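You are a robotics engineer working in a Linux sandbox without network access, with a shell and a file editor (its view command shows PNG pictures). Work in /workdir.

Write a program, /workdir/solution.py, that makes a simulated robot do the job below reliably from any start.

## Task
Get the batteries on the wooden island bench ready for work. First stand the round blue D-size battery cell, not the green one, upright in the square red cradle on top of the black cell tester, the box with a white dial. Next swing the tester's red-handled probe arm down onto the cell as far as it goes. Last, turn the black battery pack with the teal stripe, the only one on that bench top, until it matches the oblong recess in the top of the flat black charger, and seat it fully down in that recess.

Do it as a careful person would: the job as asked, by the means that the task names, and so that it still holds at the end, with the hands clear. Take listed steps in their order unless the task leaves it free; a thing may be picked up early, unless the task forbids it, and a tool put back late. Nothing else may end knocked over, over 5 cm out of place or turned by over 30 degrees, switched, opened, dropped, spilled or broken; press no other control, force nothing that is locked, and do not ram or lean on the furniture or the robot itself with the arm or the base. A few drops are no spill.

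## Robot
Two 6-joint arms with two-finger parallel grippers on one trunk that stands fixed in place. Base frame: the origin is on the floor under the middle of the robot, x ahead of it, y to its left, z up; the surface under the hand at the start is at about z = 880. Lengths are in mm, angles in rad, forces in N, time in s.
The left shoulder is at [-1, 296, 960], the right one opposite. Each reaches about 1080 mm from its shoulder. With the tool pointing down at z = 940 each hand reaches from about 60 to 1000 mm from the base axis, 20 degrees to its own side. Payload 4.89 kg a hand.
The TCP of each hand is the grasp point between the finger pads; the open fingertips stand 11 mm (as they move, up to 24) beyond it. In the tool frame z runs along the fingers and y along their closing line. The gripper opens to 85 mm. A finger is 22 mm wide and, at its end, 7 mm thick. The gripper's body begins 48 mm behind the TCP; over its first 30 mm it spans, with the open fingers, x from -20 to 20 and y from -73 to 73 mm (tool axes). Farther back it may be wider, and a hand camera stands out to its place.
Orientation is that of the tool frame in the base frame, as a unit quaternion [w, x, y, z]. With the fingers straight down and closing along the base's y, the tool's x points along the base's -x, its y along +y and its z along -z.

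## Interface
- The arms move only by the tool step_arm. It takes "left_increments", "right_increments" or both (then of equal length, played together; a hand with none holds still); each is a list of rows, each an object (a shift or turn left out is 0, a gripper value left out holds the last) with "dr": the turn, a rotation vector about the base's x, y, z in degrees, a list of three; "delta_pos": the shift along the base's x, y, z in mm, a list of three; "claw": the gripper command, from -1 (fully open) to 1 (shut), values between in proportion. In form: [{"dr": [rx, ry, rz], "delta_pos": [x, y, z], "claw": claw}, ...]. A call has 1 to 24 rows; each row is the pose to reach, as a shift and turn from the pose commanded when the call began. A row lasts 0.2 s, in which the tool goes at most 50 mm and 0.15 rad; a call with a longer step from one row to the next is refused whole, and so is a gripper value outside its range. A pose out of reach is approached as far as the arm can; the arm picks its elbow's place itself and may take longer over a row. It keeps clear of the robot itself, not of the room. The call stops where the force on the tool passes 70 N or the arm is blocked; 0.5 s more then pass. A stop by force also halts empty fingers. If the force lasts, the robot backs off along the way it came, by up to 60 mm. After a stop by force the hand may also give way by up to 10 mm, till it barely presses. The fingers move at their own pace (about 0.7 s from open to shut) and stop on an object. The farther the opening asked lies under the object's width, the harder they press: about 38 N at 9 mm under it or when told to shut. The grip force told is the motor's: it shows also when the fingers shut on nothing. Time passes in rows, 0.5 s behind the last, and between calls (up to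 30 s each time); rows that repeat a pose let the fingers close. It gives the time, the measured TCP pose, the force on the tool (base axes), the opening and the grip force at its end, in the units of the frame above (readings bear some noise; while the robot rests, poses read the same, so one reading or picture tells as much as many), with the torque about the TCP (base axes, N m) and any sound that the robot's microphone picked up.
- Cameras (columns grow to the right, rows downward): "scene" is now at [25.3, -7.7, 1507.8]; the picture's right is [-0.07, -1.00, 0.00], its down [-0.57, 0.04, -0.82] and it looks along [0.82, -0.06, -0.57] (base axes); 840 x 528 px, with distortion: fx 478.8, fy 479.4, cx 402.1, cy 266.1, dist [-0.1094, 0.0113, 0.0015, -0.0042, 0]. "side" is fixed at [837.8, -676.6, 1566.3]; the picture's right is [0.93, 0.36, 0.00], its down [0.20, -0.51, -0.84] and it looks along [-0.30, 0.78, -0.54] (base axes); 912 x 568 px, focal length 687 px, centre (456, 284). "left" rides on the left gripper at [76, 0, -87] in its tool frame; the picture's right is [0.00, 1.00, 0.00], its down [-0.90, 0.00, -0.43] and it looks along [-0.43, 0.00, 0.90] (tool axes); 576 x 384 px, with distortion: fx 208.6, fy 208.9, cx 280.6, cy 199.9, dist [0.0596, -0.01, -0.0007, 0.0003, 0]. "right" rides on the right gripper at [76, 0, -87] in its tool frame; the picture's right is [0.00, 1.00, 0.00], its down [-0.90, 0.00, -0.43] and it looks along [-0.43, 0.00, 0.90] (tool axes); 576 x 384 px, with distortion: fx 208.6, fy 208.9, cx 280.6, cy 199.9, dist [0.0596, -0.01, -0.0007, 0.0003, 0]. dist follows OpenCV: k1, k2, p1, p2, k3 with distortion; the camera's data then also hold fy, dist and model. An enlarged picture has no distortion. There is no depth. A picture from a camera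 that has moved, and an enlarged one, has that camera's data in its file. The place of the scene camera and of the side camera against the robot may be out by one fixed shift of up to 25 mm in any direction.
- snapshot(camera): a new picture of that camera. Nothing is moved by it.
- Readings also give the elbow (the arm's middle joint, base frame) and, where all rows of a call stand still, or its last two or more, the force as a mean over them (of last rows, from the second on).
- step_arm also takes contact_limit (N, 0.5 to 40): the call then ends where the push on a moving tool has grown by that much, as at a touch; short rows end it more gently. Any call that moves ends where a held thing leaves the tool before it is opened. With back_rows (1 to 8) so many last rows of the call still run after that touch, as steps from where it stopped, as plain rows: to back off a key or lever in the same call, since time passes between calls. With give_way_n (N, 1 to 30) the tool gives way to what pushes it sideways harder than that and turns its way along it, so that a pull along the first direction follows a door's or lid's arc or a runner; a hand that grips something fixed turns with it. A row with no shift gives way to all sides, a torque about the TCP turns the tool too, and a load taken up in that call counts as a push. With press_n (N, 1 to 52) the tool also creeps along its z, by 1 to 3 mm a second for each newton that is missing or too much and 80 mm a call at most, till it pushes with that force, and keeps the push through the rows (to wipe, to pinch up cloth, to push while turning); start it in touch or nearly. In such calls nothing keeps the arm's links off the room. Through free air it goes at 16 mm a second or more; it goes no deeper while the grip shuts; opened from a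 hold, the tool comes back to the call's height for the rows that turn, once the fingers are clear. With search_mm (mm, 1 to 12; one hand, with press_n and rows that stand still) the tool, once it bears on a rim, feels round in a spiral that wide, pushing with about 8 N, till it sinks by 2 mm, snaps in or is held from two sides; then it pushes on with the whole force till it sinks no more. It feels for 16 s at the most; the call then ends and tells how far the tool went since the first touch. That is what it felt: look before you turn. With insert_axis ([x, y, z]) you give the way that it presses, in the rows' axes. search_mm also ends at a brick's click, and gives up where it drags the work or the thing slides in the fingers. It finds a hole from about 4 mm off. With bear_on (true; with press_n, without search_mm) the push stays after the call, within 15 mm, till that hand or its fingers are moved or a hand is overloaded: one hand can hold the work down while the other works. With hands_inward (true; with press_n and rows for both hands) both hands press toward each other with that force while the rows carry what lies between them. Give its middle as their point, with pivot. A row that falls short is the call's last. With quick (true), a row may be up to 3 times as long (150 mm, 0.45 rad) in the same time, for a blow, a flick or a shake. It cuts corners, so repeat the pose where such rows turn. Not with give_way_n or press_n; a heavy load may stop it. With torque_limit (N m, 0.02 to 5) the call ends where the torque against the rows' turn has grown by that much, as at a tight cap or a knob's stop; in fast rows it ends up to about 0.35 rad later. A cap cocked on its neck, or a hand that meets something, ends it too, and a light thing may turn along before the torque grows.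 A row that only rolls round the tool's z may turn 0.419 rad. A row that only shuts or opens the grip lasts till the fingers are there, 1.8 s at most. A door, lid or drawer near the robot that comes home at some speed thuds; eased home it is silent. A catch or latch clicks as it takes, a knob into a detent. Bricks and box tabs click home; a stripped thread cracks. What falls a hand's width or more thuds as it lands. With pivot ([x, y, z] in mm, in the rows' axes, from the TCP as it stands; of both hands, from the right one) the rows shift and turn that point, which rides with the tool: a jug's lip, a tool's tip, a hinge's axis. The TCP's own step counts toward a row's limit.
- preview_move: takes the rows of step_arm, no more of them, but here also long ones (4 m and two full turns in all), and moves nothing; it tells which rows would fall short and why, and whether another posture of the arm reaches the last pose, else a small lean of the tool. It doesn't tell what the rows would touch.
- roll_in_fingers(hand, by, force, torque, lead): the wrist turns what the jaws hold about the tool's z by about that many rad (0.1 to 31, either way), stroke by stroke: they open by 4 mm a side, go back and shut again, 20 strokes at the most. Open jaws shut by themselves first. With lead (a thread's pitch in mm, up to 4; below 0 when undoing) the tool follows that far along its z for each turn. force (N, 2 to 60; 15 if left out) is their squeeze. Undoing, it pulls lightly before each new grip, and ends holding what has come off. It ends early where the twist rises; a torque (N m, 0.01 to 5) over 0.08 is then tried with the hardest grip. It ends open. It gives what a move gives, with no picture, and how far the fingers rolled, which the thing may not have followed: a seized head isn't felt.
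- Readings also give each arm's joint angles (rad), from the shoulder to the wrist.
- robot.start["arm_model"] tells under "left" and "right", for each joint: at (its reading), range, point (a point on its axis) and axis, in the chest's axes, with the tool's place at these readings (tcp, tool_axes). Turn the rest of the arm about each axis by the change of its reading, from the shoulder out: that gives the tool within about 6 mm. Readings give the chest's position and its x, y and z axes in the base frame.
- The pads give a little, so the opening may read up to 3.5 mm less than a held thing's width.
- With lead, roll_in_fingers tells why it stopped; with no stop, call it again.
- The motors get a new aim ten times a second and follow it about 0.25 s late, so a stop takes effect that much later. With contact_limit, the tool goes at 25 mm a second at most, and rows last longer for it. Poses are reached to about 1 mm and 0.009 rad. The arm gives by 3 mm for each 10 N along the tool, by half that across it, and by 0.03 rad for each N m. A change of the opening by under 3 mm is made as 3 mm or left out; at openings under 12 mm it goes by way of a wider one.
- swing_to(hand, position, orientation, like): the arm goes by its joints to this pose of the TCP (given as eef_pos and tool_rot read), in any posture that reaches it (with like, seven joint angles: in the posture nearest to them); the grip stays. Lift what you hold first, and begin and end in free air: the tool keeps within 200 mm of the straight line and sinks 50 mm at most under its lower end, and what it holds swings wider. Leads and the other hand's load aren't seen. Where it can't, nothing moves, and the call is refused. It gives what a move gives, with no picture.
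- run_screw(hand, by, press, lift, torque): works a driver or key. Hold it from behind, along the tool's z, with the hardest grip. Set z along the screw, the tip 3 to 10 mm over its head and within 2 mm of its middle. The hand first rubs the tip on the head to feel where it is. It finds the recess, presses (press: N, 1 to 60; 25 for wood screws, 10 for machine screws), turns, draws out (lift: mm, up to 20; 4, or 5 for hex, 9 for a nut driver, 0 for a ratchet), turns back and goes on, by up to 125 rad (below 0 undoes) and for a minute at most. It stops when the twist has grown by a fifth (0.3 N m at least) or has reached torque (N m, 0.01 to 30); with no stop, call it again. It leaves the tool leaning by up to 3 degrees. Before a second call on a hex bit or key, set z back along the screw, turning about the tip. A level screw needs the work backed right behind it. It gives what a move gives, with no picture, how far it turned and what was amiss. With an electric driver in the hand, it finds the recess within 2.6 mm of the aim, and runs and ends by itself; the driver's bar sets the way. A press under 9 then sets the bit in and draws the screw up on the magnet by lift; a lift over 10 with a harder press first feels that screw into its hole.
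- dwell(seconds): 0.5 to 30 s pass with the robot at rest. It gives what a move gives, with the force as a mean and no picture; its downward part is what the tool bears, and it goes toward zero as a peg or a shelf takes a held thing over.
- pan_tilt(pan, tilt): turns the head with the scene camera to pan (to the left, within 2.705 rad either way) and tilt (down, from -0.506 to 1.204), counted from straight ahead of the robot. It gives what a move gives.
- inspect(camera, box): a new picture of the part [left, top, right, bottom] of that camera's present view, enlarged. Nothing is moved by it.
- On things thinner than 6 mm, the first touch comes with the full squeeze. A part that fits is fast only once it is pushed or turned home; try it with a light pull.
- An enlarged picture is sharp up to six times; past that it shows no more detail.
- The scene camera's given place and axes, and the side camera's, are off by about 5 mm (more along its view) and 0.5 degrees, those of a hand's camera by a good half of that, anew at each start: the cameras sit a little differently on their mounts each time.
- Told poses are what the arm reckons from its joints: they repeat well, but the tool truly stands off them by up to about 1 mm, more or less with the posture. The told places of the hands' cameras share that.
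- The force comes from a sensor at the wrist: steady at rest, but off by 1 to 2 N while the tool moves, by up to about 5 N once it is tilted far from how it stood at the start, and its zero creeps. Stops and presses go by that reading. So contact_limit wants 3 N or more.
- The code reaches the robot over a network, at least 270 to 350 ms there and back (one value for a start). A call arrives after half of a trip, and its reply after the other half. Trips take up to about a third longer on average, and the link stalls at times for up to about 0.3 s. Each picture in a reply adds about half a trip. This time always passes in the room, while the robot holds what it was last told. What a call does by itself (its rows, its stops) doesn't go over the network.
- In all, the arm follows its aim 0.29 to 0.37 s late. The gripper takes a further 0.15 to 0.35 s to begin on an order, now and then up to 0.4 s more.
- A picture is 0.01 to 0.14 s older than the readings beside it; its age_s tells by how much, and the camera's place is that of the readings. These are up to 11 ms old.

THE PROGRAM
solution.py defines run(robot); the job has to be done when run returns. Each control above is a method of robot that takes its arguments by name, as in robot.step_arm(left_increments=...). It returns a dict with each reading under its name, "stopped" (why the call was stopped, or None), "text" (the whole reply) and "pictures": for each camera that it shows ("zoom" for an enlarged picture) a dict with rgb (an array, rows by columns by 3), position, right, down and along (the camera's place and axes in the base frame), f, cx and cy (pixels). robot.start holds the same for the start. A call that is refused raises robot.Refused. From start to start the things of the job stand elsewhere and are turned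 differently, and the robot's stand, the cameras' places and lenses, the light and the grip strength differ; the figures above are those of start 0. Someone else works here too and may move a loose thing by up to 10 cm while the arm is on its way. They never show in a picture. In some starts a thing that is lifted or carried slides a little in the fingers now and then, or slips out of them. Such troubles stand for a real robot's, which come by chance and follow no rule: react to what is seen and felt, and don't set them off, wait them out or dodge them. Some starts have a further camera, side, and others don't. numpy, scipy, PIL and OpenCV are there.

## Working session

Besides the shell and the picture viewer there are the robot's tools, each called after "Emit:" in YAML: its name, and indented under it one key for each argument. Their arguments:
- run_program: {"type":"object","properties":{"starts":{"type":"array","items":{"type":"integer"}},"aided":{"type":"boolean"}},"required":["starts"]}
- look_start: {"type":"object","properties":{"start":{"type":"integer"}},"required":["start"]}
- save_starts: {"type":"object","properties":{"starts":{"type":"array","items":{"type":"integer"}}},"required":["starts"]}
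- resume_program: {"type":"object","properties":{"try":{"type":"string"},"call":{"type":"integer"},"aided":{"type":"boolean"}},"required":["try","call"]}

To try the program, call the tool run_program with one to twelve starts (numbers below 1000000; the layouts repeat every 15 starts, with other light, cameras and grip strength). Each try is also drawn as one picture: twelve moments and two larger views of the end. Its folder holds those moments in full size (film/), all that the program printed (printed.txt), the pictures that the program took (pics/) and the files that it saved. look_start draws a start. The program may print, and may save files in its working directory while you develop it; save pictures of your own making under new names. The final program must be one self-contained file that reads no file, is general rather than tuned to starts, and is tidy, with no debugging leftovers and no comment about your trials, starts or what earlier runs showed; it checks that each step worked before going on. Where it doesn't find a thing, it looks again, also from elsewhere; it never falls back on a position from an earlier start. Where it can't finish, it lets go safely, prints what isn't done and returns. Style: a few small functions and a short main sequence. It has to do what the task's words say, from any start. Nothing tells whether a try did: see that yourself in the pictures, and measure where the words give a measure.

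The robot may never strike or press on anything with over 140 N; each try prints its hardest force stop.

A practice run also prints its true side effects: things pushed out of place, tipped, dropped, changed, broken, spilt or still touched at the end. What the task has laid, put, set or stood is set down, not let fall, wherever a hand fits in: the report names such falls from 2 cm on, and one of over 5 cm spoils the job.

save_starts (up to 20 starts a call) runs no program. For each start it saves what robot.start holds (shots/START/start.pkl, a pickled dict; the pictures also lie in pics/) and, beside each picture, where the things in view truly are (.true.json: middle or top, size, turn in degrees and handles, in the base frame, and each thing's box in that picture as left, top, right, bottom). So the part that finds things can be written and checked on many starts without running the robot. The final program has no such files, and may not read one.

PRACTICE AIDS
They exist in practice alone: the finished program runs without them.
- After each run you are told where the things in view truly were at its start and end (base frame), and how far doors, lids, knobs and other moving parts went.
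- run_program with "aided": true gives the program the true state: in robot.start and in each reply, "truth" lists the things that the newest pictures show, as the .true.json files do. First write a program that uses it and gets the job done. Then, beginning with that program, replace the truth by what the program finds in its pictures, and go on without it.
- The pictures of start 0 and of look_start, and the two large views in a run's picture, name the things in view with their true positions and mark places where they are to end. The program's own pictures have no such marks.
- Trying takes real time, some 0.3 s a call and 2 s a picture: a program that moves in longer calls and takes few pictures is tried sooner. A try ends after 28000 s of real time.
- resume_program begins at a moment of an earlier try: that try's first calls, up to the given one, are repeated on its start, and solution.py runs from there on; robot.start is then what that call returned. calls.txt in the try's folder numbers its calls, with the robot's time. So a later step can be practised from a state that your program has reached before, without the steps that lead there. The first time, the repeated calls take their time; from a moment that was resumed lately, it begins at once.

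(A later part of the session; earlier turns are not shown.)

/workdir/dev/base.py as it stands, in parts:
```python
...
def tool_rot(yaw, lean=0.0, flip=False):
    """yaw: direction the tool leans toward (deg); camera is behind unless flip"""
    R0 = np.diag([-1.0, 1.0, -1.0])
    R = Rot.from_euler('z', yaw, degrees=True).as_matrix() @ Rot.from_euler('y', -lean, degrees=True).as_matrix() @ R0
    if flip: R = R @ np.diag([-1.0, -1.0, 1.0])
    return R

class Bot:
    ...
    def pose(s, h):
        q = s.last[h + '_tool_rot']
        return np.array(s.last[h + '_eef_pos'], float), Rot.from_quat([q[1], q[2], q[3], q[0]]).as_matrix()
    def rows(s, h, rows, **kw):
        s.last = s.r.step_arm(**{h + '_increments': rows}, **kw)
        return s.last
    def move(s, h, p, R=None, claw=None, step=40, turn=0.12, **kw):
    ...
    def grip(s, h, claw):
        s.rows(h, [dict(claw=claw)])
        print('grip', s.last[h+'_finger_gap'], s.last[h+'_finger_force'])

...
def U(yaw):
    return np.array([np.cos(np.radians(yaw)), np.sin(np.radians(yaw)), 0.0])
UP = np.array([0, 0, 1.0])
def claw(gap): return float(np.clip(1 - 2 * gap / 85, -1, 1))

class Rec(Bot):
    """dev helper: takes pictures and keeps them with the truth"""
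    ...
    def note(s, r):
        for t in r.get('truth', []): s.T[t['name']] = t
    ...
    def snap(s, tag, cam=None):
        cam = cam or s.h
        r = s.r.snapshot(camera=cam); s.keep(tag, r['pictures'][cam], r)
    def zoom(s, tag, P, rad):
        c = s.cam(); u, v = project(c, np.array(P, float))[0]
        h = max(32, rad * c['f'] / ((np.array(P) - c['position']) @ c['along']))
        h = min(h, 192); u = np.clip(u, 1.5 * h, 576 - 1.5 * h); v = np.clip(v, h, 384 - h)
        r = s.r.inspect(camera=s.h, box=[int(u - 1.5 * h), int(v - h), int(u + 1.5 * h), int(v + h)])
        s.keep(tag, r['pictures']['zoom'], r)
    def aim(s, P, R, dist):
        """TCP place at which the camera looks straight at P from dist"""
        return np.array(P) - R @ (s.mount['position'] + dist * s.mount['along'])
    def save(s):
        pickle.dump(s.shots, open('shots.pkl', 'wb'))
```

View /tmp/a.png

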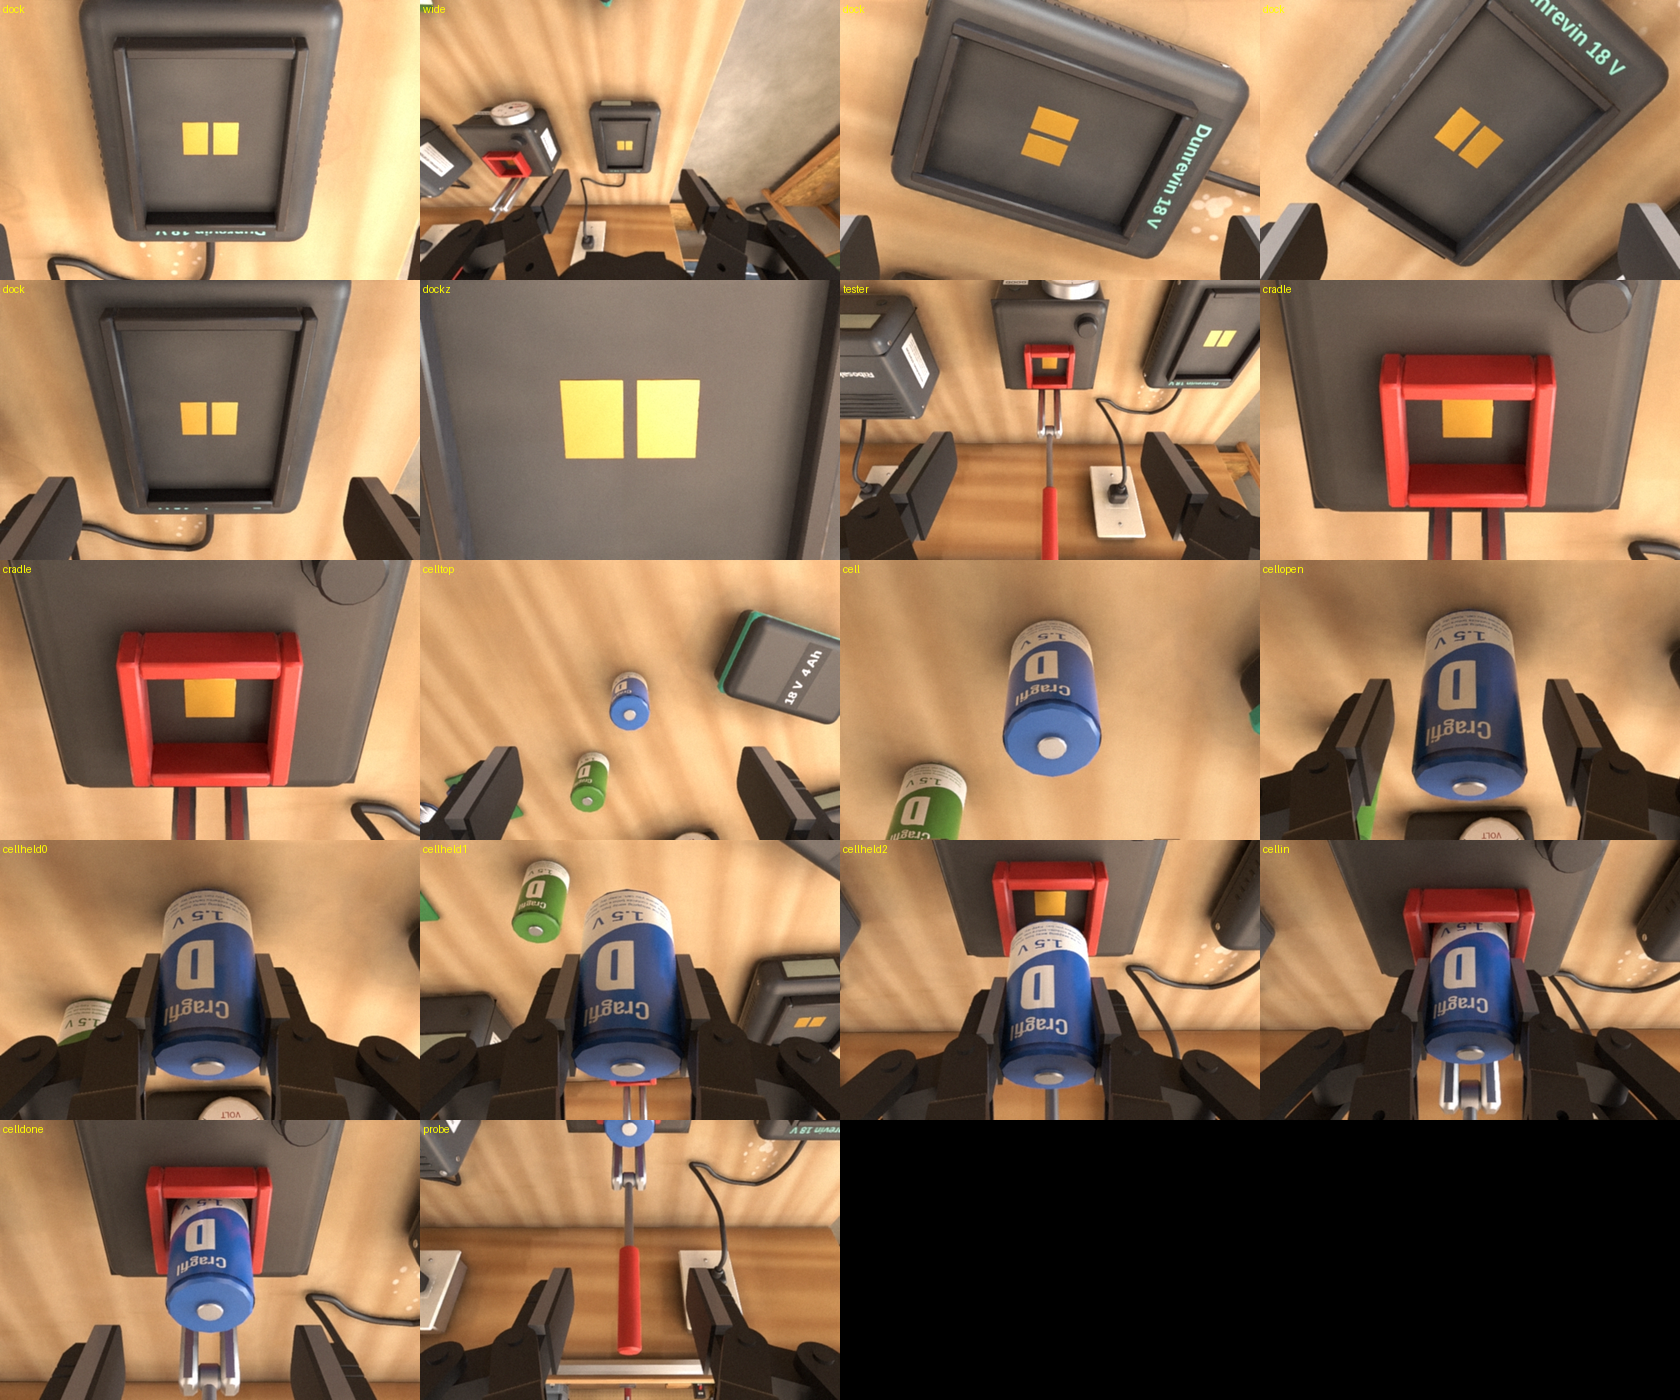

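View /tmp/b.png

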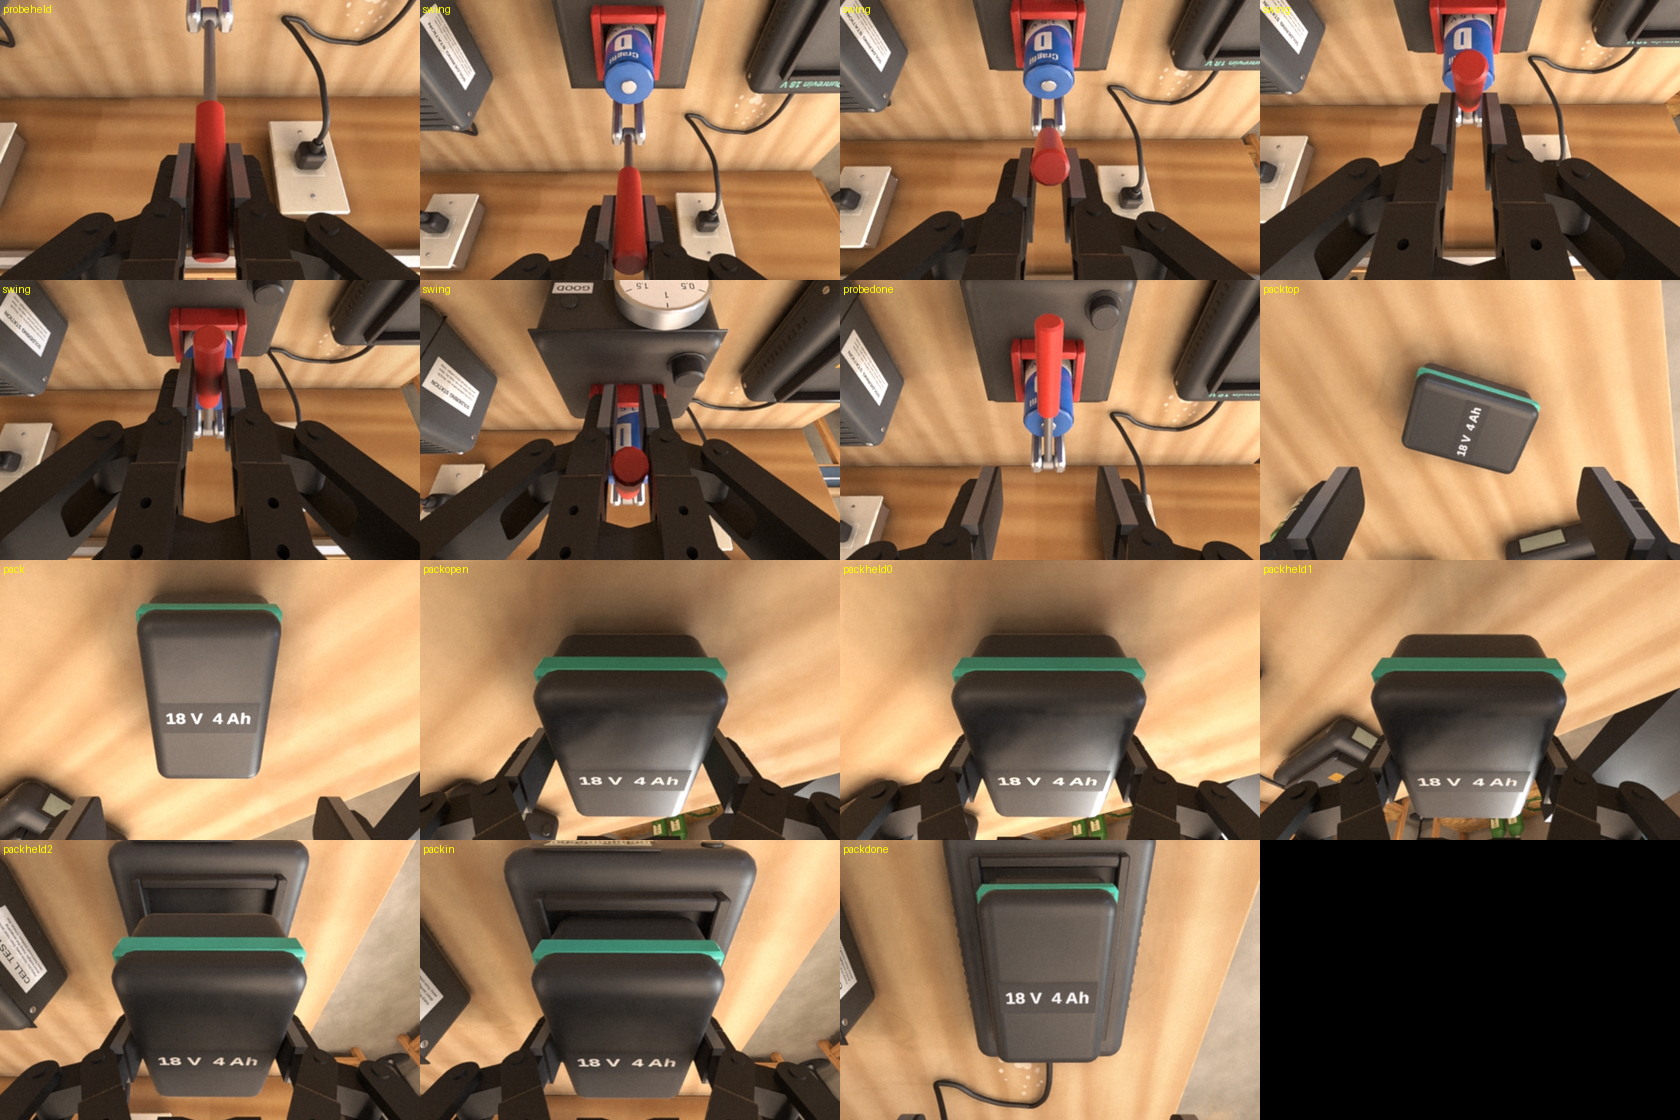

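```bash
cd /workdir; cat dev/base.py > solution.py; cat >> solution.py <<'E'

import builtins
LOG = []
def print(*a): LOG.append(' '.join(str(x) for x in a))

def run(robot):
    b = Rec(robot); h = 'right'; T = b.T
    try:
        job(b, h, T, robot)
    finally:
        b.save(); open('log.txt', 'w').write('\n'.join(LOG))

def rel(b, name, tag):
    t = b.T[name]; off = np.array(t['centre']) - b.pose(b.h)[0]
    print('REL', tag, name, np.round(off, 1), 'yaw', t['yaw'], 'tilt', t['tilt'], t['centre'], 'gap', b.last[b.h + '_finger_gap'], b.last[b.h + '_finger_force'], b.last[b.h + '_wrist_force'], b.last[b.h + '_ft_torque'], 't', b.last['clock'])
    return off

def job(b, h, T, robot):
    b.move('left', [380, 330, 1300], tool_rot(0))
    b.move(h, [380, -380, 1300], tool_rot(0))
    robot.pan_tilt(pan=-0.1, tilt=0.75)
    b.snap('scene', 'scene')
    cr = np.array(T['cell tester cradle']['top']); dk = np.array(T['charger dock']['top'])
    yaw = T['cell tester cradle']['yaw'] + 90
    hd = np.degrees(np.arctan2(dk[1] + 420, dk[0] - 60))
    b.move(h, [520, -110, 1220], tool_rot(25, 0)); b.snap('over')
    for roll, l, d, side in ((0, 20, 200, 0), (-100, 20, 110, 0), (0, 20, 90, 60), (0, 5, 90, -60), (100, 20, 110, 0)):
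        R = tool_rot(hd, l) @ Rot.from_euler('z', roll, degrees=True).as_matrix()
        b.move(h, dk - R[:, 2] * d + U(hd + 90) * side - U(hd) * (40 if l == 5 else 0), R); b.zoom('dock', dk, 30)
    RC = tool_rot(yaw, 22)
    b.move(h, dk + UP * 200 - U(hd) * 70, tool_rot(hd, 20))
    b.move(h, cr + UP * 170 - U(yaw) * 90, RC); b.zoom('tester', cr + UP * 80, 130)
    b.move(h, cr + UP * 100 - U(yaw) * 30, RC); b.zoom('cradle', cr, 45)
    b.move(h, cr + UP * 170 - U(yaw) * 90, RC)
    # cell
    for k in range(3):
        c = np.array(T['blue d cell']['centre'])
        R = tool_rot(25, 0); b.move(h, b.aim(c, R, 280), R); b.zoom('celltop', c, 130)
        if np.linalg.norm(c - T['blue d cell']['centre']) < 3: break
        print('MOVED cell', c, T['blue d cell'])
    c = np.array(T['blue d cell']['centre'])
    g = np.array(T['green d cell']['centre']) if 'green d cell' in T else cr + [-113, -183, 0]
    ys = np.arange(-30, 91, 10); others = [g, cr, cr - U(yaw) * 50]
    def clear(y):
        return min(np.linalg.norm((c + s * U(y + 90) * 35 - o)[:2]) - rr for s in (1, -1) for o, rr in zip(others, (17, 50, 40)))
    y = max(ys, key=lambda y: min(clear(y), 40) - abs(y - yaw) * 0.01)
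    R = tool_rot(y, 22)
    for k in range(3):
        c = np.array(T['blue d cell']['centre'])
        b.move(h, c + UP * 90, R, claw=claw(56)); b.zoom('cell', c, 55)
        if np.linalg.norm(c - T['blue d cell']['centre']) < 3: break
        print('MOVED cell 2', c, T['blue d cell'])
    b.move(h, c + UP * 14, R, step=20); b.grip(h, 1); b.zoom('cellheld0', c, 50); rel(b, 'blue d cell', 'held0')
    b.move(h, c + UP * 134, R); b.zoom('cellheld1', b.pose(h)[0] - UP * 14, 50); rel(b, 'blue d cell', 'held1')
    b.move(h, cr + UP * 85 - U(yaw) * 40, RC); b.move(h, cr + UP * 80, RC); b.zoom('cellheld2', b.pose(h)[0] - UP * 14, 50); off = rel(b, 'blue d cell', 'held2')
    if b.last[h + '_finger_gap'] > 20:
        b.move(h, cr + UP * 55 - off, RC)
        b.move(h, cr + UP * 26 - off, RC, contact_limit=6)
        b.zoom('cellin', cr + UP * 30, 60); rel(b, 'blue d cell', 'in')
        b.grip(h, claw(50)); b.move(h, b.pose(h)[0] - RC[:, 2] * 70, RC); b.zoom('celldone', cr + UP * 30, 60); rel(b, 'blue d cell', 'done')
    else:
        b.snap('lost'); b.move(h, [520, -110, 1220], tool_rot(25, 0), claw=-1); b.snap('lost'); rel(b, 'blue d cell', 'lost')
    # probe
    pv = np.array(T['cell tester probe']['pivot'])
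    RP = tool_rot(yaw, 45)
    b.move(h, pv + UP * 150 - U(yaw) * 70, RP, claw=claw(50)); b.zoom('probe', pv + UP * 80, 90); b.grip(h, 1)
    def tip(a, r, R):
        """TCP with the fingertips' lower edge on the back of the handle"""
        a = np.radians(a); e = UP * np.cos(a) - U(yaw) * np.sin(a); n = UP * np.sin(a) + U(yaw) * np.cos(a)
        return pv + r * e + 6.3 * n - R @ np.array([11, 0, 24.0])
    b.move(h, tip(0, 112, RP) + UP * 28 - U(yaw) * 30, RP)
    b.move(h, tip(0, 112, RP) + UP * 28 + U(yaw) * 22, RP)
    b.move(h, tip(0, 112, RP) + U(yaw) * 22, RP, step=15); b.zoom('swing', pv + UP * 80, 90); print('PROBE', T['cell tester probe'])
    for a0, a1 in ((-5, 20), (20, 40), (40, 60), (60, 80), (80, 97)):
        p0, R0 = b.pose(h); rows = []
        for a in np.linspace(a0, a1, 6)[1:]:
            R = tool_rot(yaw, np.interp(a, [30, 80], [45, 20]))
            rows.append(dict(delta_pos=(tip(a, np.interp(a, [30, 80], [112, 95]), R) - p0).tolist(), dr=Rot.from_matrix(R @ R0.T).as_rotvec(degrees=True).tolist()))
        r = b.rows(h, rows, **(dict(contact_limit=5) if a1 > 90 else {}))
        b.zoom('swing', pv + UP * 30 - U(yaw) * 30, 90); t = T['cell tester probe']
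        print('SWING', a1, r['stopped'], r[h + '_eef_pos'], r[h + '_wrist_force'], t['now'], t['pivot'], T['blue d cell']['centre'], T['blue d cell']['tilt'])
    b.move(h, b.pose(h)[0] + UP * 80, R, claw=claw(60)); b.zoom('probedone', pv - U(yaw) * 60, 90); print('PROBE', T['cell tester probe'])
    # pack
    for k in range(3):
        c = np.array(T['battery pack']['centre'])
        R = tool_rot(25, 0); b.move(h, b.aim(c, R, 300), R, claw=-1); b.zoom('packtop', c, 150)
        if np.linalg.norm(c - T['battery pack']['centre']) < 3: break
        print('MOVED pack', c, T['battery pack'])
    for k in range(3):
        c = np.array(T['battery pack']['centre']); y = (T['battery pack']['yaw'] + 90 - 35 + 90) % 180 + 35 - 90
        R = tool_rot(y, 15)
        b.move(h, c + UP * 100 - U(y) * 30, R); b.zoom('pack', c, 90)
        if np.linalg.norm(c - T['battery pack']['centre']) < 3: break
        print('MOVED pack 2', c, T['battery pack'])
    b.move(h, c + UP * 65, R); b.move(h, c + UP * 11, R, step=20); b.grip(h, 1); b.zoom('packheld0', c - U(y) * 30, 60); rel(b, 'battery pack', 'held0')
    b.move(h, c + UP * 100, R); b.zoom('packheld1', b.pose(h)[0] - UP * 11 - U(y) * 30, 60); rel(b, 'battery pack', 'held1')
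    RD = tool_rot(yaw, 15)
    b.move(h, dk + UP * 75, RD); b.zoom('packheld2', b.pose(h)[0] - UP * 11 - U(yaw) * 30, 60); off = rel(b, 'battery pack', 'held2')
    if b.last[h + '_finger_gap'] > 50:
        b.move(h, dk + UP * 46 - off, RD)
        b.move(h, dk + UP * 20 - off, RD, contact_limit=12)
        b.zoom('packin', dk + UP * 26 - U(yaw) * 30, 60); rel(b, 'battery pack', 'in')
        b.grip(h, -1); b.move(h, b.pose(h)[0] + UP * 90 - U(yaw) * 30, RD); b.zoom('packdone', dk + UP * 26, 90); rel(b, 'battery pack', 'done')
    else:
        b.snap('lost'); b.move(h, [520, -110, 1220], tool_rot(25, 0), claw=-1); b.snap('lost'); rel(b, 'battery pack', 'lost')
E
```

```text
(no output)
```

Emit:
run_program:
  starts: [9,2,4,6,8,11]
  aided: true

```text
start 9: the program ran to its end; ended at 107 s after 77 calls; force stops 0; side effects: none; picture: runs/004_start9/film.png
truly, at the start (base frame, mm): blue d cell middle [629.0, 5.0, 910.0], turned 91.0 degrees; cell tester cradle top [859.0, 11.0, 955.0], turned -45.0 degrees; cell tester probe middle [888.0, 40.0, 1100.0], turned to 0.0 degrees (shut 0.0, open 90.0); battery pack middle [576.0, -88.0, 906.0], turned 119.0 degrees; charger dock top [712.0, 147.0, 920.0], turned -45.0 degrees
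truly, at the end (base frame, mm): blue d cell middle [860.0, 11.0, 985.0], turned 96.0 degrees; cell tester cradle top [859.0, 11.0, 955.0], turned -45.0 degrees; cell tester probe middle [830.0, -18.0, 1019.0], turned to 89.3 degrees (shut 0.0, open 90.0); battery pack middle [712.0, 147.0, 946.0], turned 135.0 degrees; charger dock top [712.0, 147.0, 920.0], turned -45.0 degrees; pack charger middle [718.0, 152.0, 906.0], turned -45.0 degrees; cell test button middle [799.0, 0.0, 962.0], slid to -0.0 (shut 0.0, open 5.0); cell tester middle [847.0, -1.0, 952.0], turned -45.0 degrees; pack charger cord middle [870.0, 215.0, 919.0]; pack charger plug middle [937.0, 244.0, 1010.0], turned -45.0 degrees; green d cell middle [746.0, -173.0, 910.0], turned -45.0 degrees; batteries drawer middle [621.0, -174.0, 741.0], slid to 0.0 (shut 0.0, open 336.0); soldering station middle [1029.0, -131.0, 927.0], turned -45.0 degrees
truly, parts that move: cell tester probe turns from 0 (shut) to 90 (open) degrees: 0 at the start, 0 to 89.4 on the way, 89.3 at the end; cell test button slides from 0 (shut) to 5 (open) mm: -0 at the start, -0 to -0 on the way, -0 at the end; batteries drawer slides from 0 (shut) to 336 (open) mm: 0 at the start, 0 to 0 on the way, 0 at the end; soldering station switch turns from 0 (shut) to 50 (open) degrees: -0 at the start, -0 to -0 on the way, -0 at the end

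start 2: the program ran to its end; ended at 107 s after 77 calls; force stops 0; side effects: none; picture: runs/004_start2/film.png
truly, at the start (base frame, mm): blue d cell middle [583.0, -262.0, 910.0], turned 56.0 degrees; cell tester cradle top [788.0, -60.0, 955.0], turned -45.0 degrees; cell tester probe middle [817.0, -31.0, 1100.0], turned to 0.0 degrees (shut 0.0, open 90.0); battery pack middle [486.0, -91.0, 906.0], turned 59.0 degrees; charger dock top [641.0, 76.0, 920.0], turned -45.0 degrees; green d cell middle [675.0, -244.0, 910.0], turned -45.0 degrees
truly, at the end (base frame, mm): blue d cell middle [788.0, -60.0, 985.0], turned 61.0 degrees; cell tester cradle top [788.0, -60.0, 955.0], turned -45.0 degrees; cell tester probe middle [759.0, -89.0, 1019.0], turned to 89.3 degrees (shut 0.0, open 90.0); battery pack middle [642.0, 77.0, 946.0], turned 135.0 degrees; charger dock top [641.0, 76.0, 920.0], turned -45.0 degrees; pack charger middle [647.0, 81.0, 906.0], turned -45.0 degrees; cell test button middle [728.0, -71.0, 962.0], slid to -0.0 (shut 0.0, open 5.0); pack charger cord middle [799.0, 145.0, 919.0]; cell tester middle [776.0, -72.0, 952.0], turned -45.0 degrees; pack charger plug middle [867.0, 174.0, 1010.0], turned -45.0 degrees; green d cell middle [675.0, -244.0, 910.0], turned -45.0 degrees; soldering station middle [958.0, -201.0, 927.0], turned -45.0 degrees
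truly, parts that move: cell tester probe turns from 0 (shut) to 90 (open) degrees: 0 at the start, 0 to 89.4 on the way, 89.3 at the end; cell test button slides from 0 (shut) to 5 (open) mm: -0 at the start, -0 to -0 on the way, -0 at the end; batteries drawer slides from 0 (shut) to 336 (open) mm: 0 at the start, 0 to 0 on the way, 0 at the end; soldering station switch turns from 0 (shut) to 50 (open) degrees: -0 at the start, -0 to -0 on the way, -0 at the end

start 4: the program ran to its end; ended at 108 s after 77 calls; force stops 0; side effects: none; picture: runs/004_start4/film.png
truly, at the start (base frame, mm): blue d cell middle [753.0, -145.0, 910.0], turned 58.0 degrees; cell tester cradle top [824.0, -25.0, 955.0], turned -45.0 degrees; cell tester probe middle [853.0, 4.0, 1100.0], turned to 0.0 degrees (shut 0.0, open 90.0); battery pack middle [552.0, -91.0, 906.0], turned 123.0 degrees; charger dock top [677.0, 111.0, 920.0], turned -45.0 degrees
truly, at the end (base frame, mm): blue d cell middle [824.0, -25.0, 985.0], turned 62.0 degrees; cell tester cradle top [824.0, -25.0, 955.0], turned -45.0 degrees; cell tester probe middle [795.0, -54.0, 1019.0], turned to 89.3 degrees (shut 0.0, open 90.0); battery pack middle [677.0, 111.0, 946.0], turned 135.0 degrees; charger dock top [677.0, 111.0, 920.0], turned -45.0 degrees; pack charger middle [682.0, 117.0, 906.0], turned -45.0 degrees; cell test button middle [764.0, -35.0, 962.0], slid to -0.0 (shut 0.0, open 5.0); cell tester middle [812.0, -37.0, 952.0], turned -45.0 degrees; pack charger cord middle [835.0, 180.0, 919.0]; pack charger plug middle [902.0, 209.0, 1010.0], turned -45.0 degrees; green d cell middle [711.0, -208.0, 910.0], turned -45.0 degrees; batteries drawer middle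 [586.0, -209.0, 741.0], slid to 0.0 (shut 0.0, open 336.0); soldering station middle [994.0, -166.0, 927.0], turned -45.0 degrees
truly, parts that move: cell tester probe turns from 0 (shut) to 90 (open) degrees: 0 at the start, 0 to 89.4 on the way, 89.3 at the end; cell test button slides from 0 (shut) to 5 (open) mm: -0 at the start, -0 to -0 on the way, -0 at the end; batteries drawer slides from 0 (shut) to 336 (open) mm: 0 at the start, 0 to 0 on the way, 0 at the end; soldering station switch turns from 0 (shut) to 50 (open) degrees: -0 at the start, -0 to -0 on the way, -0 at the end

start 6: the program ran to its end; ended at 113 s after 77 calls; force stops 0; side effects: none; picture: runs/004_start6/film.png
truly, at the start (base frame, mm): blue d cell middle [733.0, -339.0, 910.0], turned -38.0 degrees; cell tester cradle top [824.0, -25.0, 955.0], turned -45.0 degrees; cell tester probe middle [853.0, 4.0, 1100.0], turned to 0.0 degrees (shut 0.0, open 90.0); battery pack middle [489.0, -95.0, 906.0], turned -40.0 degrees; charger dock top [677.0, 111.0, 920.0], turned -45.0 degrees
truly, at the end (base frame, mm): blue d cell middle [824.0, -25.0, 985.0], turned -33.0 degrees; cell tester cradle top [824.0, -25.0, 955.0], turned -45.0 degrees; cell tester probe middle [795.0, -54.0, 1019.0], turned to 89.3 degrees (shut 0.0, open 90.0); battery pack middle [678.0, 111.0, 946.0], turned -44.0 degrees; charger dock top [677.0, 111.0, 920.0], turned -45.0 degrees; pack charger middle [682.0, 117.0, 906.0], turned -45.0 degrees; cell test button middle [764.0, -35.0, 962.0], slid to -0.0 (shut 0.0, open 5.0); cell tester middle [812.0, -37.0, 952.0], turned -45.0 degrees; pack charger cord middle [835.0, 180.0, 919.0]; pack charger plug middle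 [902.0, 209.0, 1010.0], turned -45.0 degrees; green d cell middle [711.0, -208.0, 910.0], turned -45.0 degrees; batteries drawer middle [586.0, -209.0, 741.0], slid to 0.0 (shut 0.0, open 336.0); soldering station middle [994.0, -166.0, 927.0], turned -45.0 degrees
truly, parts that move: cell tester probe turns from 0 (shut) to 90 (open) degrees: 0 at the start, 0 to 89.4 on the way, 89.3 at the end; cell test button slides from 0 (shut) to 5 (open) mm: -0 at the start, -0 to -0 on the way, -0 at the end; batteries drawer slides from 0 (shut) to 336 (open) mm: 0 at the start, 0 to 0 on the way, 0 at the end; soldering station switch turns from 0 (shut) to 50 (open) degrees: -0 at the start, -0 to -0 on the way, -0 at the end; wire drawer slides from 0 (shut) to 336 (open) mm: 0 at the start, 0 to 0 on the way, 0 at the end

start 8: the program ran to its end; ended at 105 s after 74 calls; force stops 0; side effects: none; picture: runs/004_start8/film.png
truly, at the start (base frame, mm): blue d cell middle [827.0, -285.0, 910.0], turned -172.0 degrees; cell tester cradle top [788.0, -60.0, 955.0], turned -45.0 degrees; cell tester probe middle [817.0, -31.0, 1100.0], turned to 0.0 degrees (shut 0.0, open 90.0); battery pack middle [633.0, -156.0, 906.0], turned 95.0 degrees; charger dock top [641.0, 76.0, 920.0], turned -45.0 degrees; green d cell middle [675.0, -244.0, 910.0], turned -45.0 degrees
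truly, at the end (base frame, mm): blue d cell middle [834.0, -295.0, 910.0], turned -179.0 degrees; cell tester cradle top [788.0, -60.0, 955.0], turned -45.0 degrees; cell tester probe middle [759.0, -89.0, 1017.0], turned to 90.0 degrees (shut 0.0, open 90.0); battery pack middle [641.0, 76.0, 946.0], turned 135.0 degrees; charger dock top [641.0, 76.0, 920.0], turned -45.0 degrees; pack charger middle [647.0, 81.0, 906.0], turned -45.0 degrees; cell test button middle [728.0, -71.0, 962.0], slid to -0.0 (shut 0.0, open 5.0); pack charger cord middle [799.0, 145.0, 919.0]; cell tester middle [776.0, -72.0, 952.0], turned -45.0 degrees; pack charger plug middle [867.0, 174.0, 1010.0], turned -45.0 degrees; green d cell middle [675.0, -244.0, 910.0], turned -45.0 degrees; soldering station middle [958.0, -201.0, 927.0], turned -45.0 degrees
truly, parts that move: cell tester probe turns from 0 (shut) to 90 (open) degrees: 0 at the start, 0 to 90 on the way, 90 at the end; cell test button slides from 0 (shut) to 5 (open) mm: -0 at the start, -0 to -0 on the way, -0 at the end; soldering station switch turns from 0 (shut) to 50 (open) degrees: -0 at the start, -0 to -0 on the way, -0 at the end

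start 11: the program ran to its end; ended at 113 s after 77 calls; force stops 0; side effects: none; picture: runs/004_start11/film.png
truly, at the start (base frame, mm): blue d cell middle [690.0, -283.0, 910.0], turned -36.0 degrees; cell tester cradle top [824.0, -25.0, 955.0], turned -45.0 degrees; cell tester probe middle [853.0, 4.0, 1100.0], turned to 0.0 degrees (shut 0.0, open 90.0); battery pack middle [566.0, -2.0, 906.0], turned 90.0 degrees; charger dock top [677.0, 111.0, 920.0], turned -45.0 degrees
truly, at the end (base frame, mm): blue d cell middle [823.0, -25.0, 985.0], turned -31.0 degrees; cell tester cradle top [824.0, -25.0, 955.0], turned -45.0 degrees; cell tester probe middle [795.0, -54.0, 1019.0], turned to 89.3 degrees (shut 0.0, open 90.0); battery pack middle [678.0, 111.0, 946.0], turned 135.0 degrees; charger dock top [677.0, 111.0, 920.0], turned -45.0 degrees; pack charger middle [682.0, 117.0, 906.0], turned -45.0 degrees; cell test button middle [764.0, -35.0, 962.0], slid to -0.0 (shut 0.0, open 5.0); cell tester middle [812.0, -37.0, 952.0], turned -45.0 degrees; pack charger cord middle [835.0, 180.0, 919.0]; pack charger plug middle [902.0, 209.0, 1010.0], turned -45.0 degrees; green d cell middle [711.0, -209.0, 910.0], turned -45.0 degrees; batteries drawer middle [586.0, -210.0, 741.0], slid to 0.0 (shut 0.0, open 336.0); soldering station middle [993.0, -166.0, 927.0], turned -45.0 degrees
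truly, parts that move: cell tester probe turns from 0 (shut) to 90 (open) degrees: 0 at the start, 0 to 89.4 on the way, 89.3 at the end; cell test button slides from 0 (shut) to 5 (open) mm: -0 at the start, -0 to -0 on the way, -0 at the end; batteries drawer slides from 0 (shut) to 336 (open) mm: 0 at the start, 0 to 0 on the way, 0 at the end; soldering station switch turns from 0 (shut) to 50 (open) degrees: -0 at the start, -0 to -0 on the way, -0 at the end
```

```bash
cd /workdir; for s in 9 2 4 6 8 11; do echo == $s; grep -E "MOVED|REL|stopped stopped" runs/004_start$s/log.txt | grep -v "force on the tool changed"| sed -e 's/blue d cell//; s/battery pack//'| cut -c1-150; done | head -70; grep -E "SWING" runs/004_start9/log.txt | cut -c1-250; echo; grep -h "^move" runs/004*/log.txt | python3 -c "
import sys,re,numpy as np
for l in sys.stdin:
    e=np.array(re.search(r'err \[(.*?)\]',l).group(1).split(),float)
    if abs(e).max()>1.6 and 'changed' not in l: print(l[:150])
"
```

```text
== 9
REL held0  [  0.2   0.6 -14.1] yaw 90.0 tilt 0 [629.0, 5.0, 910.0] gap 32.4 28.5 [0.2, -0.9, -0.3] [0.07, -0.03, 0.02] t 46.3
REL held1  [ -0.4   0.1 -13.7] yaw 90.0 tilt 0 [629.0, 5.0, 1030.0] gap 32.4 29.5 [-0.1, -0.8, -2.2] [0.09, -0.06, 0.0] t 48.3
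REL held2  [ -0.2   1.1 -14.3] yaw 96.0 tilt 0 [859.0, 11.0, 1020.0] gap 32.4 29.1 [-0.1, -1.0, -2.0] [0.13, -0.07, 0.02] t 52.4
REL in  [  0.3   0.4 -14. ] yaw 96.0 tilt 0 [860.0, 11.0, 985.0] gap 32.4 29.2 [-0.2, -0.8, -0.2] [0.09, -0.04, 0.02] t 56.4
REL done  [ 19.3  19.4 -78.9] yaw 96.0 tilt 0 [860.0, 11.0, 985.0] gap 50.4 0.0 [0.1, -1.0, -0.9] [0.13, -0.05, 0.03] t 59.7
REL held0  [ -0.7   0.  -11.1] yaw 119.0 tilt 0 [576.0, -88.0, 906.0] gap 69.9 29.0 [-1.3, -1.9, 2.4] [0.22, 0.33, 0.03] t 93.7
REL held1  [ -0.6   0.5 -11.4] yaw 119.0 tilt 1 [575.0, -88.0, 994.0] gap 69.9 28.6 [-0.3, -0.5, -6.6] [0.07, -0.09, -0.02] t 95.7
REL held2  [  0.    0.9 -11. ] yaw 134.0 tilt 0 [712.0, 148.0, 984.0] gap 69.9 28.7 [-0.5, -1.1, -5.9] [0.14, -0.09, 0.0] t 98.5
REL in  [  0.2   0.2 -11.4] yaw 135.0 tilt 0 [712.0, 147.0, 946.0] gap 69.9 28.9 [-0.4, -0.7, -4.7] [0.06, 0.02, 0.01] t 102.5
REL done  [  21.3   22.1 -100.5] yaw 135.0 tilt 0 [712.0, 147.0, 946.0] gap 85.2 0.1 [-0.5, -0.7, -0.9] [0.12, -0.11, -0.01] t 106.0
== 2
REL held0  [  0.3   0.2 -13.6] yaw 56.0 tilt 0 [583.0, -262.0, 910.0] gap 32.1 36.2 [-1.0, -0.1, 0.9] [0.0, -0.06, -0.03] t 44.8
REL held1  [  0.4   0.1 -14. ] yaw 56.0 tilt 1 [583.0, -262.0, 1030.0] gap 32.1 35.6 [-0.8, -0.2, -1.3] [0.02, -0.11, -0.05] t 47.0
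REL held2  [  0.6   0.6 -13.5] yaw 61.0 tilt 0 [788.0, -59.0, 1021.0] gap 32.1 35.6 [-0.9, -1.2, -0.7] [0.11, -0.1, 0.0] t 50.9
REL in  [  0.2   0.8 -13.8] yaw 61.0 tilt 0 [788.0, -60.0, 985.0] gap 32.1 35.7 [-1.5, -0.8, 0.4] [0.11, -0.18, -0.04] t 54.9
REL done  [ 19.2  19.8 -78.2] yaw 61.0 tilt 0 [788.0, -60.0, 985.0] gap 50.0 0.1 [-0.8, -1.0, 0.0] [0.12, -0.11, -0.01] t 58.5
REL held0  [  0.3   0.3 -11.1] yaw 59.0 tilt 0 [486.0, -91.0, 906.0] gap 70.0 36.0 [-2.2, -2.2, 3.3] [0.49, 0.16, 0.12] t 93.4
REL held1  [ -0.4   0.  -11. ] yaw 59.0 tilt 1 [486.0, -91.0, 994.0] gap 70.0 35.5 [-0.7, 0.3, -5.2] [-0.05, -0.06, -0.03] t 95.4
REL held2  [ -0.1  -1.  -11.1] yaw 135.0 tilt 0 [641.0, 75.0, 984.0] gap 70.0 35.8 [-0.9, -0.9, -5.3] [0.06, -0.12, -0.01] t 99.2
REL in  [ -0.2  -0.1 -10.9] yaw 135.0 tilt 0 [641.0, 77.0, 946.0] gap 70.0 35.8 [-1.4, -0.9, -2.8] [0.19, -0.07, 0.03] t 103.2
REL done  [  21.6   21.1 -100.5] yaw 135.0 tilt 0 [642.0, 77.0, 946.0] gap 85.3 0.0 [-1.3, -1.5, 0.6] [0.18, -0.15, -0.01] t 106.7
== 4
REL held0  [  0.7  -0.3 -14.1] yaw 58.0 tilt 0 [754.0, -145.0, 910.0] gap 31.9 39.6 [0.0, -0.6, 0.9] [0.07, 0.08, 0.05] t 46.6
REL held1  [  0.1  -0.5 -14.6] yaw 58.0 tilt 0 [753.0, -146.0, 1030.0] gap 31.9 40.1 [0.4, -0.7, -0.6] [0.08, 0.12, 0.04] t 48.8
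REL held2  [  0.9  -1.  -14.7] yaw 63.0 tilt 0 [825.0, -26.0, 1020.0] gap 31.9 39.7 [0.2, -1.1, -0.5] [0.11, 0.09, 0.04] t 52.3
REL in  [  0.7  -0.7 -14.1] yaw 62.0 tilt 0 [824.0, -25.0, 985.0] gap 31.9 39.7 [0.5, -0.5, 1.6] [0.12, 0.1, 0.04] t 56.7
REL done  [ 19.   17.7 -78.5] yaw 62.0 tilt 0 [824.0, -25.0, 985.0] gap 50.0 0.1 [0.1, -0.8, 0.6] [0.08, 0.06, 0.02] t 60.2
REL held0  [  0.4   0.  -11.1] yaw 123.0 tilt 0 [552.0, -91.0, 906.0] gap 69.9 39.9 [-2.5, -1.4, 4.7] [-0.37, 0.02, -0.11] t 94.5
REL held1  [  0.8  -1.  -10.8] yaw 123.0 tilt 1 [553.0, -92.0, 995.0] gap 69.9 39.7 [0.4, -0.4, -5.5] [0.05, 0.09, 0.02] t 96.7
REL held2  [  1.7  -0.3 -11. ] yaw 135.0 tilt 1 [678.0, 111.0, 983.0] gap 69.9 39.6 [0.2, -0.4, -5.2] [0.06, 0.07, 0.03] t 99.3
REL in  [  0.6  -0.4 -11. ] yaw 135.0 tilt 0 [676.0, 111.0, 946.0] gap 69.9 39.9 [-0.3, -0.2, -3.9] [0.1, 0.02, 0.04] t 103.4
REL done  [  23.3   21.1 -101.2] yaw 135.0 tilt 0 [677.0, 111.0, 946.0] gap 85.1 0.1 [-0.2, -0.5, 0.5] [0.07, 0.03, 0.01] t 107.1
== 6
REL held0  [ -0.2   0.5 -13.5] yaw -38.0 tilt 0 [733.0, -339.0, 910.0] gap 31.9 43.6 [-0.8, -0.6, -0.1] [0.03, -0.14, -0.01] t 46.6
REL held1  [  0.2   0.4 -13.1] yaw -38.0 tilt 0 [733.0, -339.0, 1031.0] gap 31.9 43.6 [-1.0, 0.0, -2.0] [0.02, -0.17, -0.02] t 48.9
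REL held2  [ -0.1   0.1 -13.9] yaw -33.0 tilt 0 [823.0, -25.0, 1021.0] gap 31.9 43.8 [-1.6, -0.2, -1.2] [0.03, -0.22, -0.06] t 54.0
REL in  [ -0.3  -0.1 -13.7] yaw -33.0 tilt 0 [824.0, -25.0, 985.0] gap 31.9 43.4 [-1.6, -0.2, 0.1] [0.06, -0.23, -0.02] t 59.1
REL done  [ 18.4  18.  -78.4] yaw -33.0 tilt 0 [824.0, -25.0, 985.0] gap 49.9 0.0 [-0.7, -0.3, -0.3] [0.06, -0.1, -0.02] t 62.5
REL held0  [  0.2   0.6 -11.2] yaw -40.0 tilt 0 [489.0, -95.0, 906.0] gap 70.1 43.3 [-1.7, -1.4, 3.9] [-0.11, 0.51, 0.02] t 99.0
REL held1  [  0.3   1.4 -10.6] yaw -40.0 tilt 0 [489.0, -94.0, 995.0] gap 70.1 43.5 [-0.7, -0.1, -6.5] [0.02, -0.1, -0.02] t 101.1
REL held2  [ -0.1   1.1 -11.5] yaw -45.0 tilt 1 [677.0, 113.0, 983.0] gap 70.1 43.2 [-1.2, -0.3, -6.4] [0.02, -0.16, -0.01] t 104.2
REL in  [  0.6   1.3 -11.4] yaw -44.0 tilt 0 [678.0, 111.0, 946.0] gap 70.1 43.7 [-0.4, 0.6, -5.2] [-0.05, -0.08, -0.02] t 108.3
REL done  [  22.    22.5 -101.2] yaw -44.0 tilt 0 [678.0, 111.0, 946.0] gap 85.2 0.1 [-1.1, 0.0, -0.6] [0.0, -0.15, -0.03] t 111.9
== 8
REL held0  [  0.1  -0.2 -13.9] yaw -172.0 tilt 0 [827.0, -285.0, 910.0] gap 32.8 29.2 [0.5, -0.9, -0.9] [0.13, 0.04, 0.06] t 47.1
move right [ 827. -285. 1044.] err [-0.1  0.  -0.8] stopped stopped in row 4 (right hand): the held thing left the tool; the commanded pose is now the
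REL held1  [   7.1  -10.  -133.2] yaw -179.0 tilt 0 [834.0, -295.0, 910.0] gap 0.0 23.4 [0.1, -0.7, -1.2] [0.15, 0.01, 0.06] t 49.4
REL held2  [  45.8 -234.6 -125.1] yaw -179.0 tilt 0 [834.0, -295.0, 910.0] gap 0.0 23.2 [0.0, -0.9, -0.7] [0.14, 0.02, 0.08] t 53.5
REL lost  [ 313.6 -185.5 -309.6] yaw -179.0 tilt 0 [834.0, -295.0, 910.0] gap 85.1 0.1 [0.4, 0.1, 0.7] [-0.01, 0.06, 0.0] t 57.3
REL held0  [ -0.5   0.  -10.9] yaw 95.0 tilt 0 [633.0, -156.0, 906.0] gap 70.0 29.1 [1.4, 0.4, -1.1] [-0.02, -0.02, 0.02] t 91.7
REL held1  [ -0.1  -0.9 -10.5] yaw 95.0 tilt 1 [632.0, -157.0, 995.0] gap 70.0 28.7 [-0.8, -0.2, -6.4] [0.02, -0.11, 0.01] t 93.7
REL held2  [ -0.2  -1.4 -23.4] yaw 135.0 tilt 3 [641.0, 75.0, 972.0] gap 70.0 28.7 [-0.1, 0.0, -6.3] [0.01, -0.01, 0.02] t 96.4
REL in  [ -1.3  -1.4 -22.8] yaw 135.0 tilt 0 [641.0, 76.0, 946.0] gap 70.0 28.2 [0.8, -0.4, -4.5] [0.08, 0.1, 0.04] t 100.2
REL done  [  21.2   20.4 -112.8] yaw 135.0 tilt 0 [641.0, 76.0, 946.0] gap 85.1 0.1 [0.6, -0.9, -1.4] [0.18, 0.06, 0.05] t 104.1
== 11
REL held0  [  0.    0.9 -13.9] yaw -36.0 tilt 0 [690.0, -282.0, 910.0] gap 32.1 43.0 [0.7, 0.6, -0.8] [-0.03, 0.09, 0.02] t 48.0
REL held1  [  0.3   0.9 -13.6] yaw -36.0 tilt 0 [690.0, -282.0, 1030.0] gap 32.1 42.6 [0.9, 0.1, -2.4] [0.0, 0.05, 0.01] t 50.5
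REL held2  [  0.1   0.5 -13.5] yaw -31.0 tilt 0 [824.0, -25.0, 1021.0] gap 32.1 43.1 [1.3, 0.6, -1.9] [-0.09, 0.15, 0.02] t 54.6
REL in  [ -0.5   0.5 -14.1] yaw -31.0 tilt 0 [823.0, -25.0, 985.0] gap 32.1 42.8 [1.5, 0.1, 0.2] [-0.04, 0.2, 0.04] t 58.8
REL done  [ 18.2  19.1 -78.9] yaw -31.0 tilt 0 [823.0, -25.0, 985.0] gap 50.0 0.1 [1.1, 0.1, -0.8] [-0.01, 0.12, 0.0] t 62.3
REL held0  [ -0.2   0.6 -11.1] yaw 90.0 tilt 0 [566.0, -2.0, 906.0] gap 70.0 42.6 [1.2, 0.0, 1.7] [-0.36, 0.55, 0.04] t 99.7
REL held1  [  0.1   0.3 -10.9] yaw 90.0 tilt 0 [566.0, -2.0, 995.0] gap 70.0 42.3 [0.8, 0.0, -6.2] [-0.04, 0.08, -0.03] t 101.7
REL held2  [ -0.3   1.  -10.6] yaw 135.0 tilt 0 [677.0, 112.0, 984.0] gap 70.0 43.2 [0.4, 0.0, -6.5] [-0.02, 0.04, 0.0] t 104.7
REL in  [ -0.6   0.8 -10.8] yaw 135.0 tilt 0 [677.0, 111.0, 946.0] gap 70.0 42.7 [1.1, 0.1, -4.6] [0.0, 0.1, 0.01] t 108.8
REL done  [  22.2   22.3 -101.2] yaw 135.0 tilt 0 [678.0, 111.0, 946.0] gap 85.3 0.0 [1.1, -0.1, -0.8] [0.02, 0.15, -0.01] t 112.7
SWING 20 None [858.6, 10.5, 1149.2] [0.2, -1.5, -1.5] 23.1 [888.0, 40.0, 1017.0] [860.0, 11.0, 985.0] 0
SWING 40 None [836.6, -11.0, 1129.0] [-0.1, -1.4, -1.2] 40.6 [888.0, 40.0, 1017.0] [860.0, 11.0, 985.0] 0
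SWING 60 None [826.4, -21.5, 1100.1] [-0.2, -1.5, -0.7] 59.8 [888.0, 40.0, 1017.0] [860.0, 11.0, 985.0] 0
SWING 80 None [824.5, -24.3, 1065.6] [0.2, -1.0, 0.3] 80.6 [888.0, 40.0, 1017.0] [860.0, 11.0, 985.0] 0
SWING 97 stopped in row 5 (right hand): the force on the tool changed by as much as was asked; the commanded pose now lies on the row's line, as far along as the tool got [821.9, -25.3, 1051.0] [0.6, -1.0, 2.1] 89.4 [888.0, 40.0, 1017.0] [860.0, 11.0
```

```bash
cd /workdir; cp solution.py dev/aided1.py; cat dev/base.py > solution.py; cat >> solution.py <<'E'

LOG = []
def print(*a): LOG.append(' '.join(str(x) for x in a))

def run(robot):
    b = Rec(robot); h = 'right'; T = b.T
    try:
        job(b, h, T, robot)
    finally:
        b.save(); open('log.txt', 'w').write('\n'.join(LOG))

def rel(b, name, tag):
    b.note(b.last)
    t = b.T[name]; off = np.array(t['centre']) - b.pose(b.h)[0]
    extra = [l for l in b.last['text'].split('\n') if 'sound' in l or 'hear' in l or 'left the' in l]
    print('REL', tag, np.round(off), 'yaw', t['yaw'], 'tilt', t['tilt'], t['centre'], 'gap', b.last[b.h + '_finger_gap'], b.last[b.h + '_finger_force'], 't', b.last['clock'], extra)
    return off

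def job(b, h, T, robot):
    b.move('left', [380, 330, 1300], tool_rot(0))
    b.move(h, [380, -380, 1300], tool_rot(0))
    b.snap('scene', 'scene')
    cr = np.array(T['cell tester cradle']['top']); dk = np.array(T['charger dock']['top'])
    yaw = T['cell tester cradle']['yaw'] + 90
    for name, goal, half, gz, lean, gap in (('blue d cell', cr, 30, 12, 22, 56), ('battery pack', dk, 26, 10, 15, 85)):
        for attempt in range(3):
            b.move(h, [520, -110, 1220], tool_rot(25, 0), claw=claw(gap)); b.snap('over')
            if T[name]['tilt'] > 20: print('LYING', T[name]); break
            for k in range(3):
                c = np.array(T[name]['centre'])
                if half == 30:
                    g = cr + [-113, -183, 0]; others = [g, cr, cr - U(yaw) * 50]
                    clear = lambda y: min(np.linalg.norm((c + s * U(y + 90) * 35 - o)[:2]) - rr for s in (1, -1) for o, rr in zip(others, (17, 50, 40)))
                    y = max(np.arange(-30, 91, 10), key=lambda y: min(clear(y), 40) - abs(y - yaw) * 0.01)
                else:
                    y = (T[name]['yaw'] + 90 - 35 + 90) % 180 + 35 - 90
                R = tool_rot(y, lean)
                b.move(h, c + UP * 90, R); b.note(b.last)
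                if np.linalg.norm(c - T[name]['centre']) < 3: break
                print('MOVED', name, c, T[name]['centre'], T[name]['yaw'], b.last['clock'])
            b.move(h, c + UP * gz, R, step=20); rel(b, name, 'open'); b.grip(h, 1); rel(b, name, 'held0')
            top = goal[2] + 35 + half + gz
            b.move(h, [c[0], c[1], top], R, step=20); rel(b, name, 'lift')
            if b.last[h + '_finger_gap'] < 20: continue
            RC = tool_rot(yaw, lean)
            b.move(h, [goal[0], goal[1], top], RC, step=20); off = rel(b, name, 'carry')
            if b.last[h + '_finger_gap'] < 20: continue
            b.zoom('held', b.pose(h)[0] - UP * gz - U(yaw) * (30 if half == 26 else 0), 55); off = rel(b, name, 'seen')
            b.move(h, goal + UP * (half + 20) - off, RC); rel(b, name, 'low')
            b.move(h, goal + UP * (half - 6) - off, RC, contact_limit=6 if half == 30 else 12); rel(b, name, 'in')
            b.grip(h, claw(gap)); b.move(h, b.pose(h)[0] - RC[:, 2] * 70, RC)
            break
E
```

```text
(no output)
```

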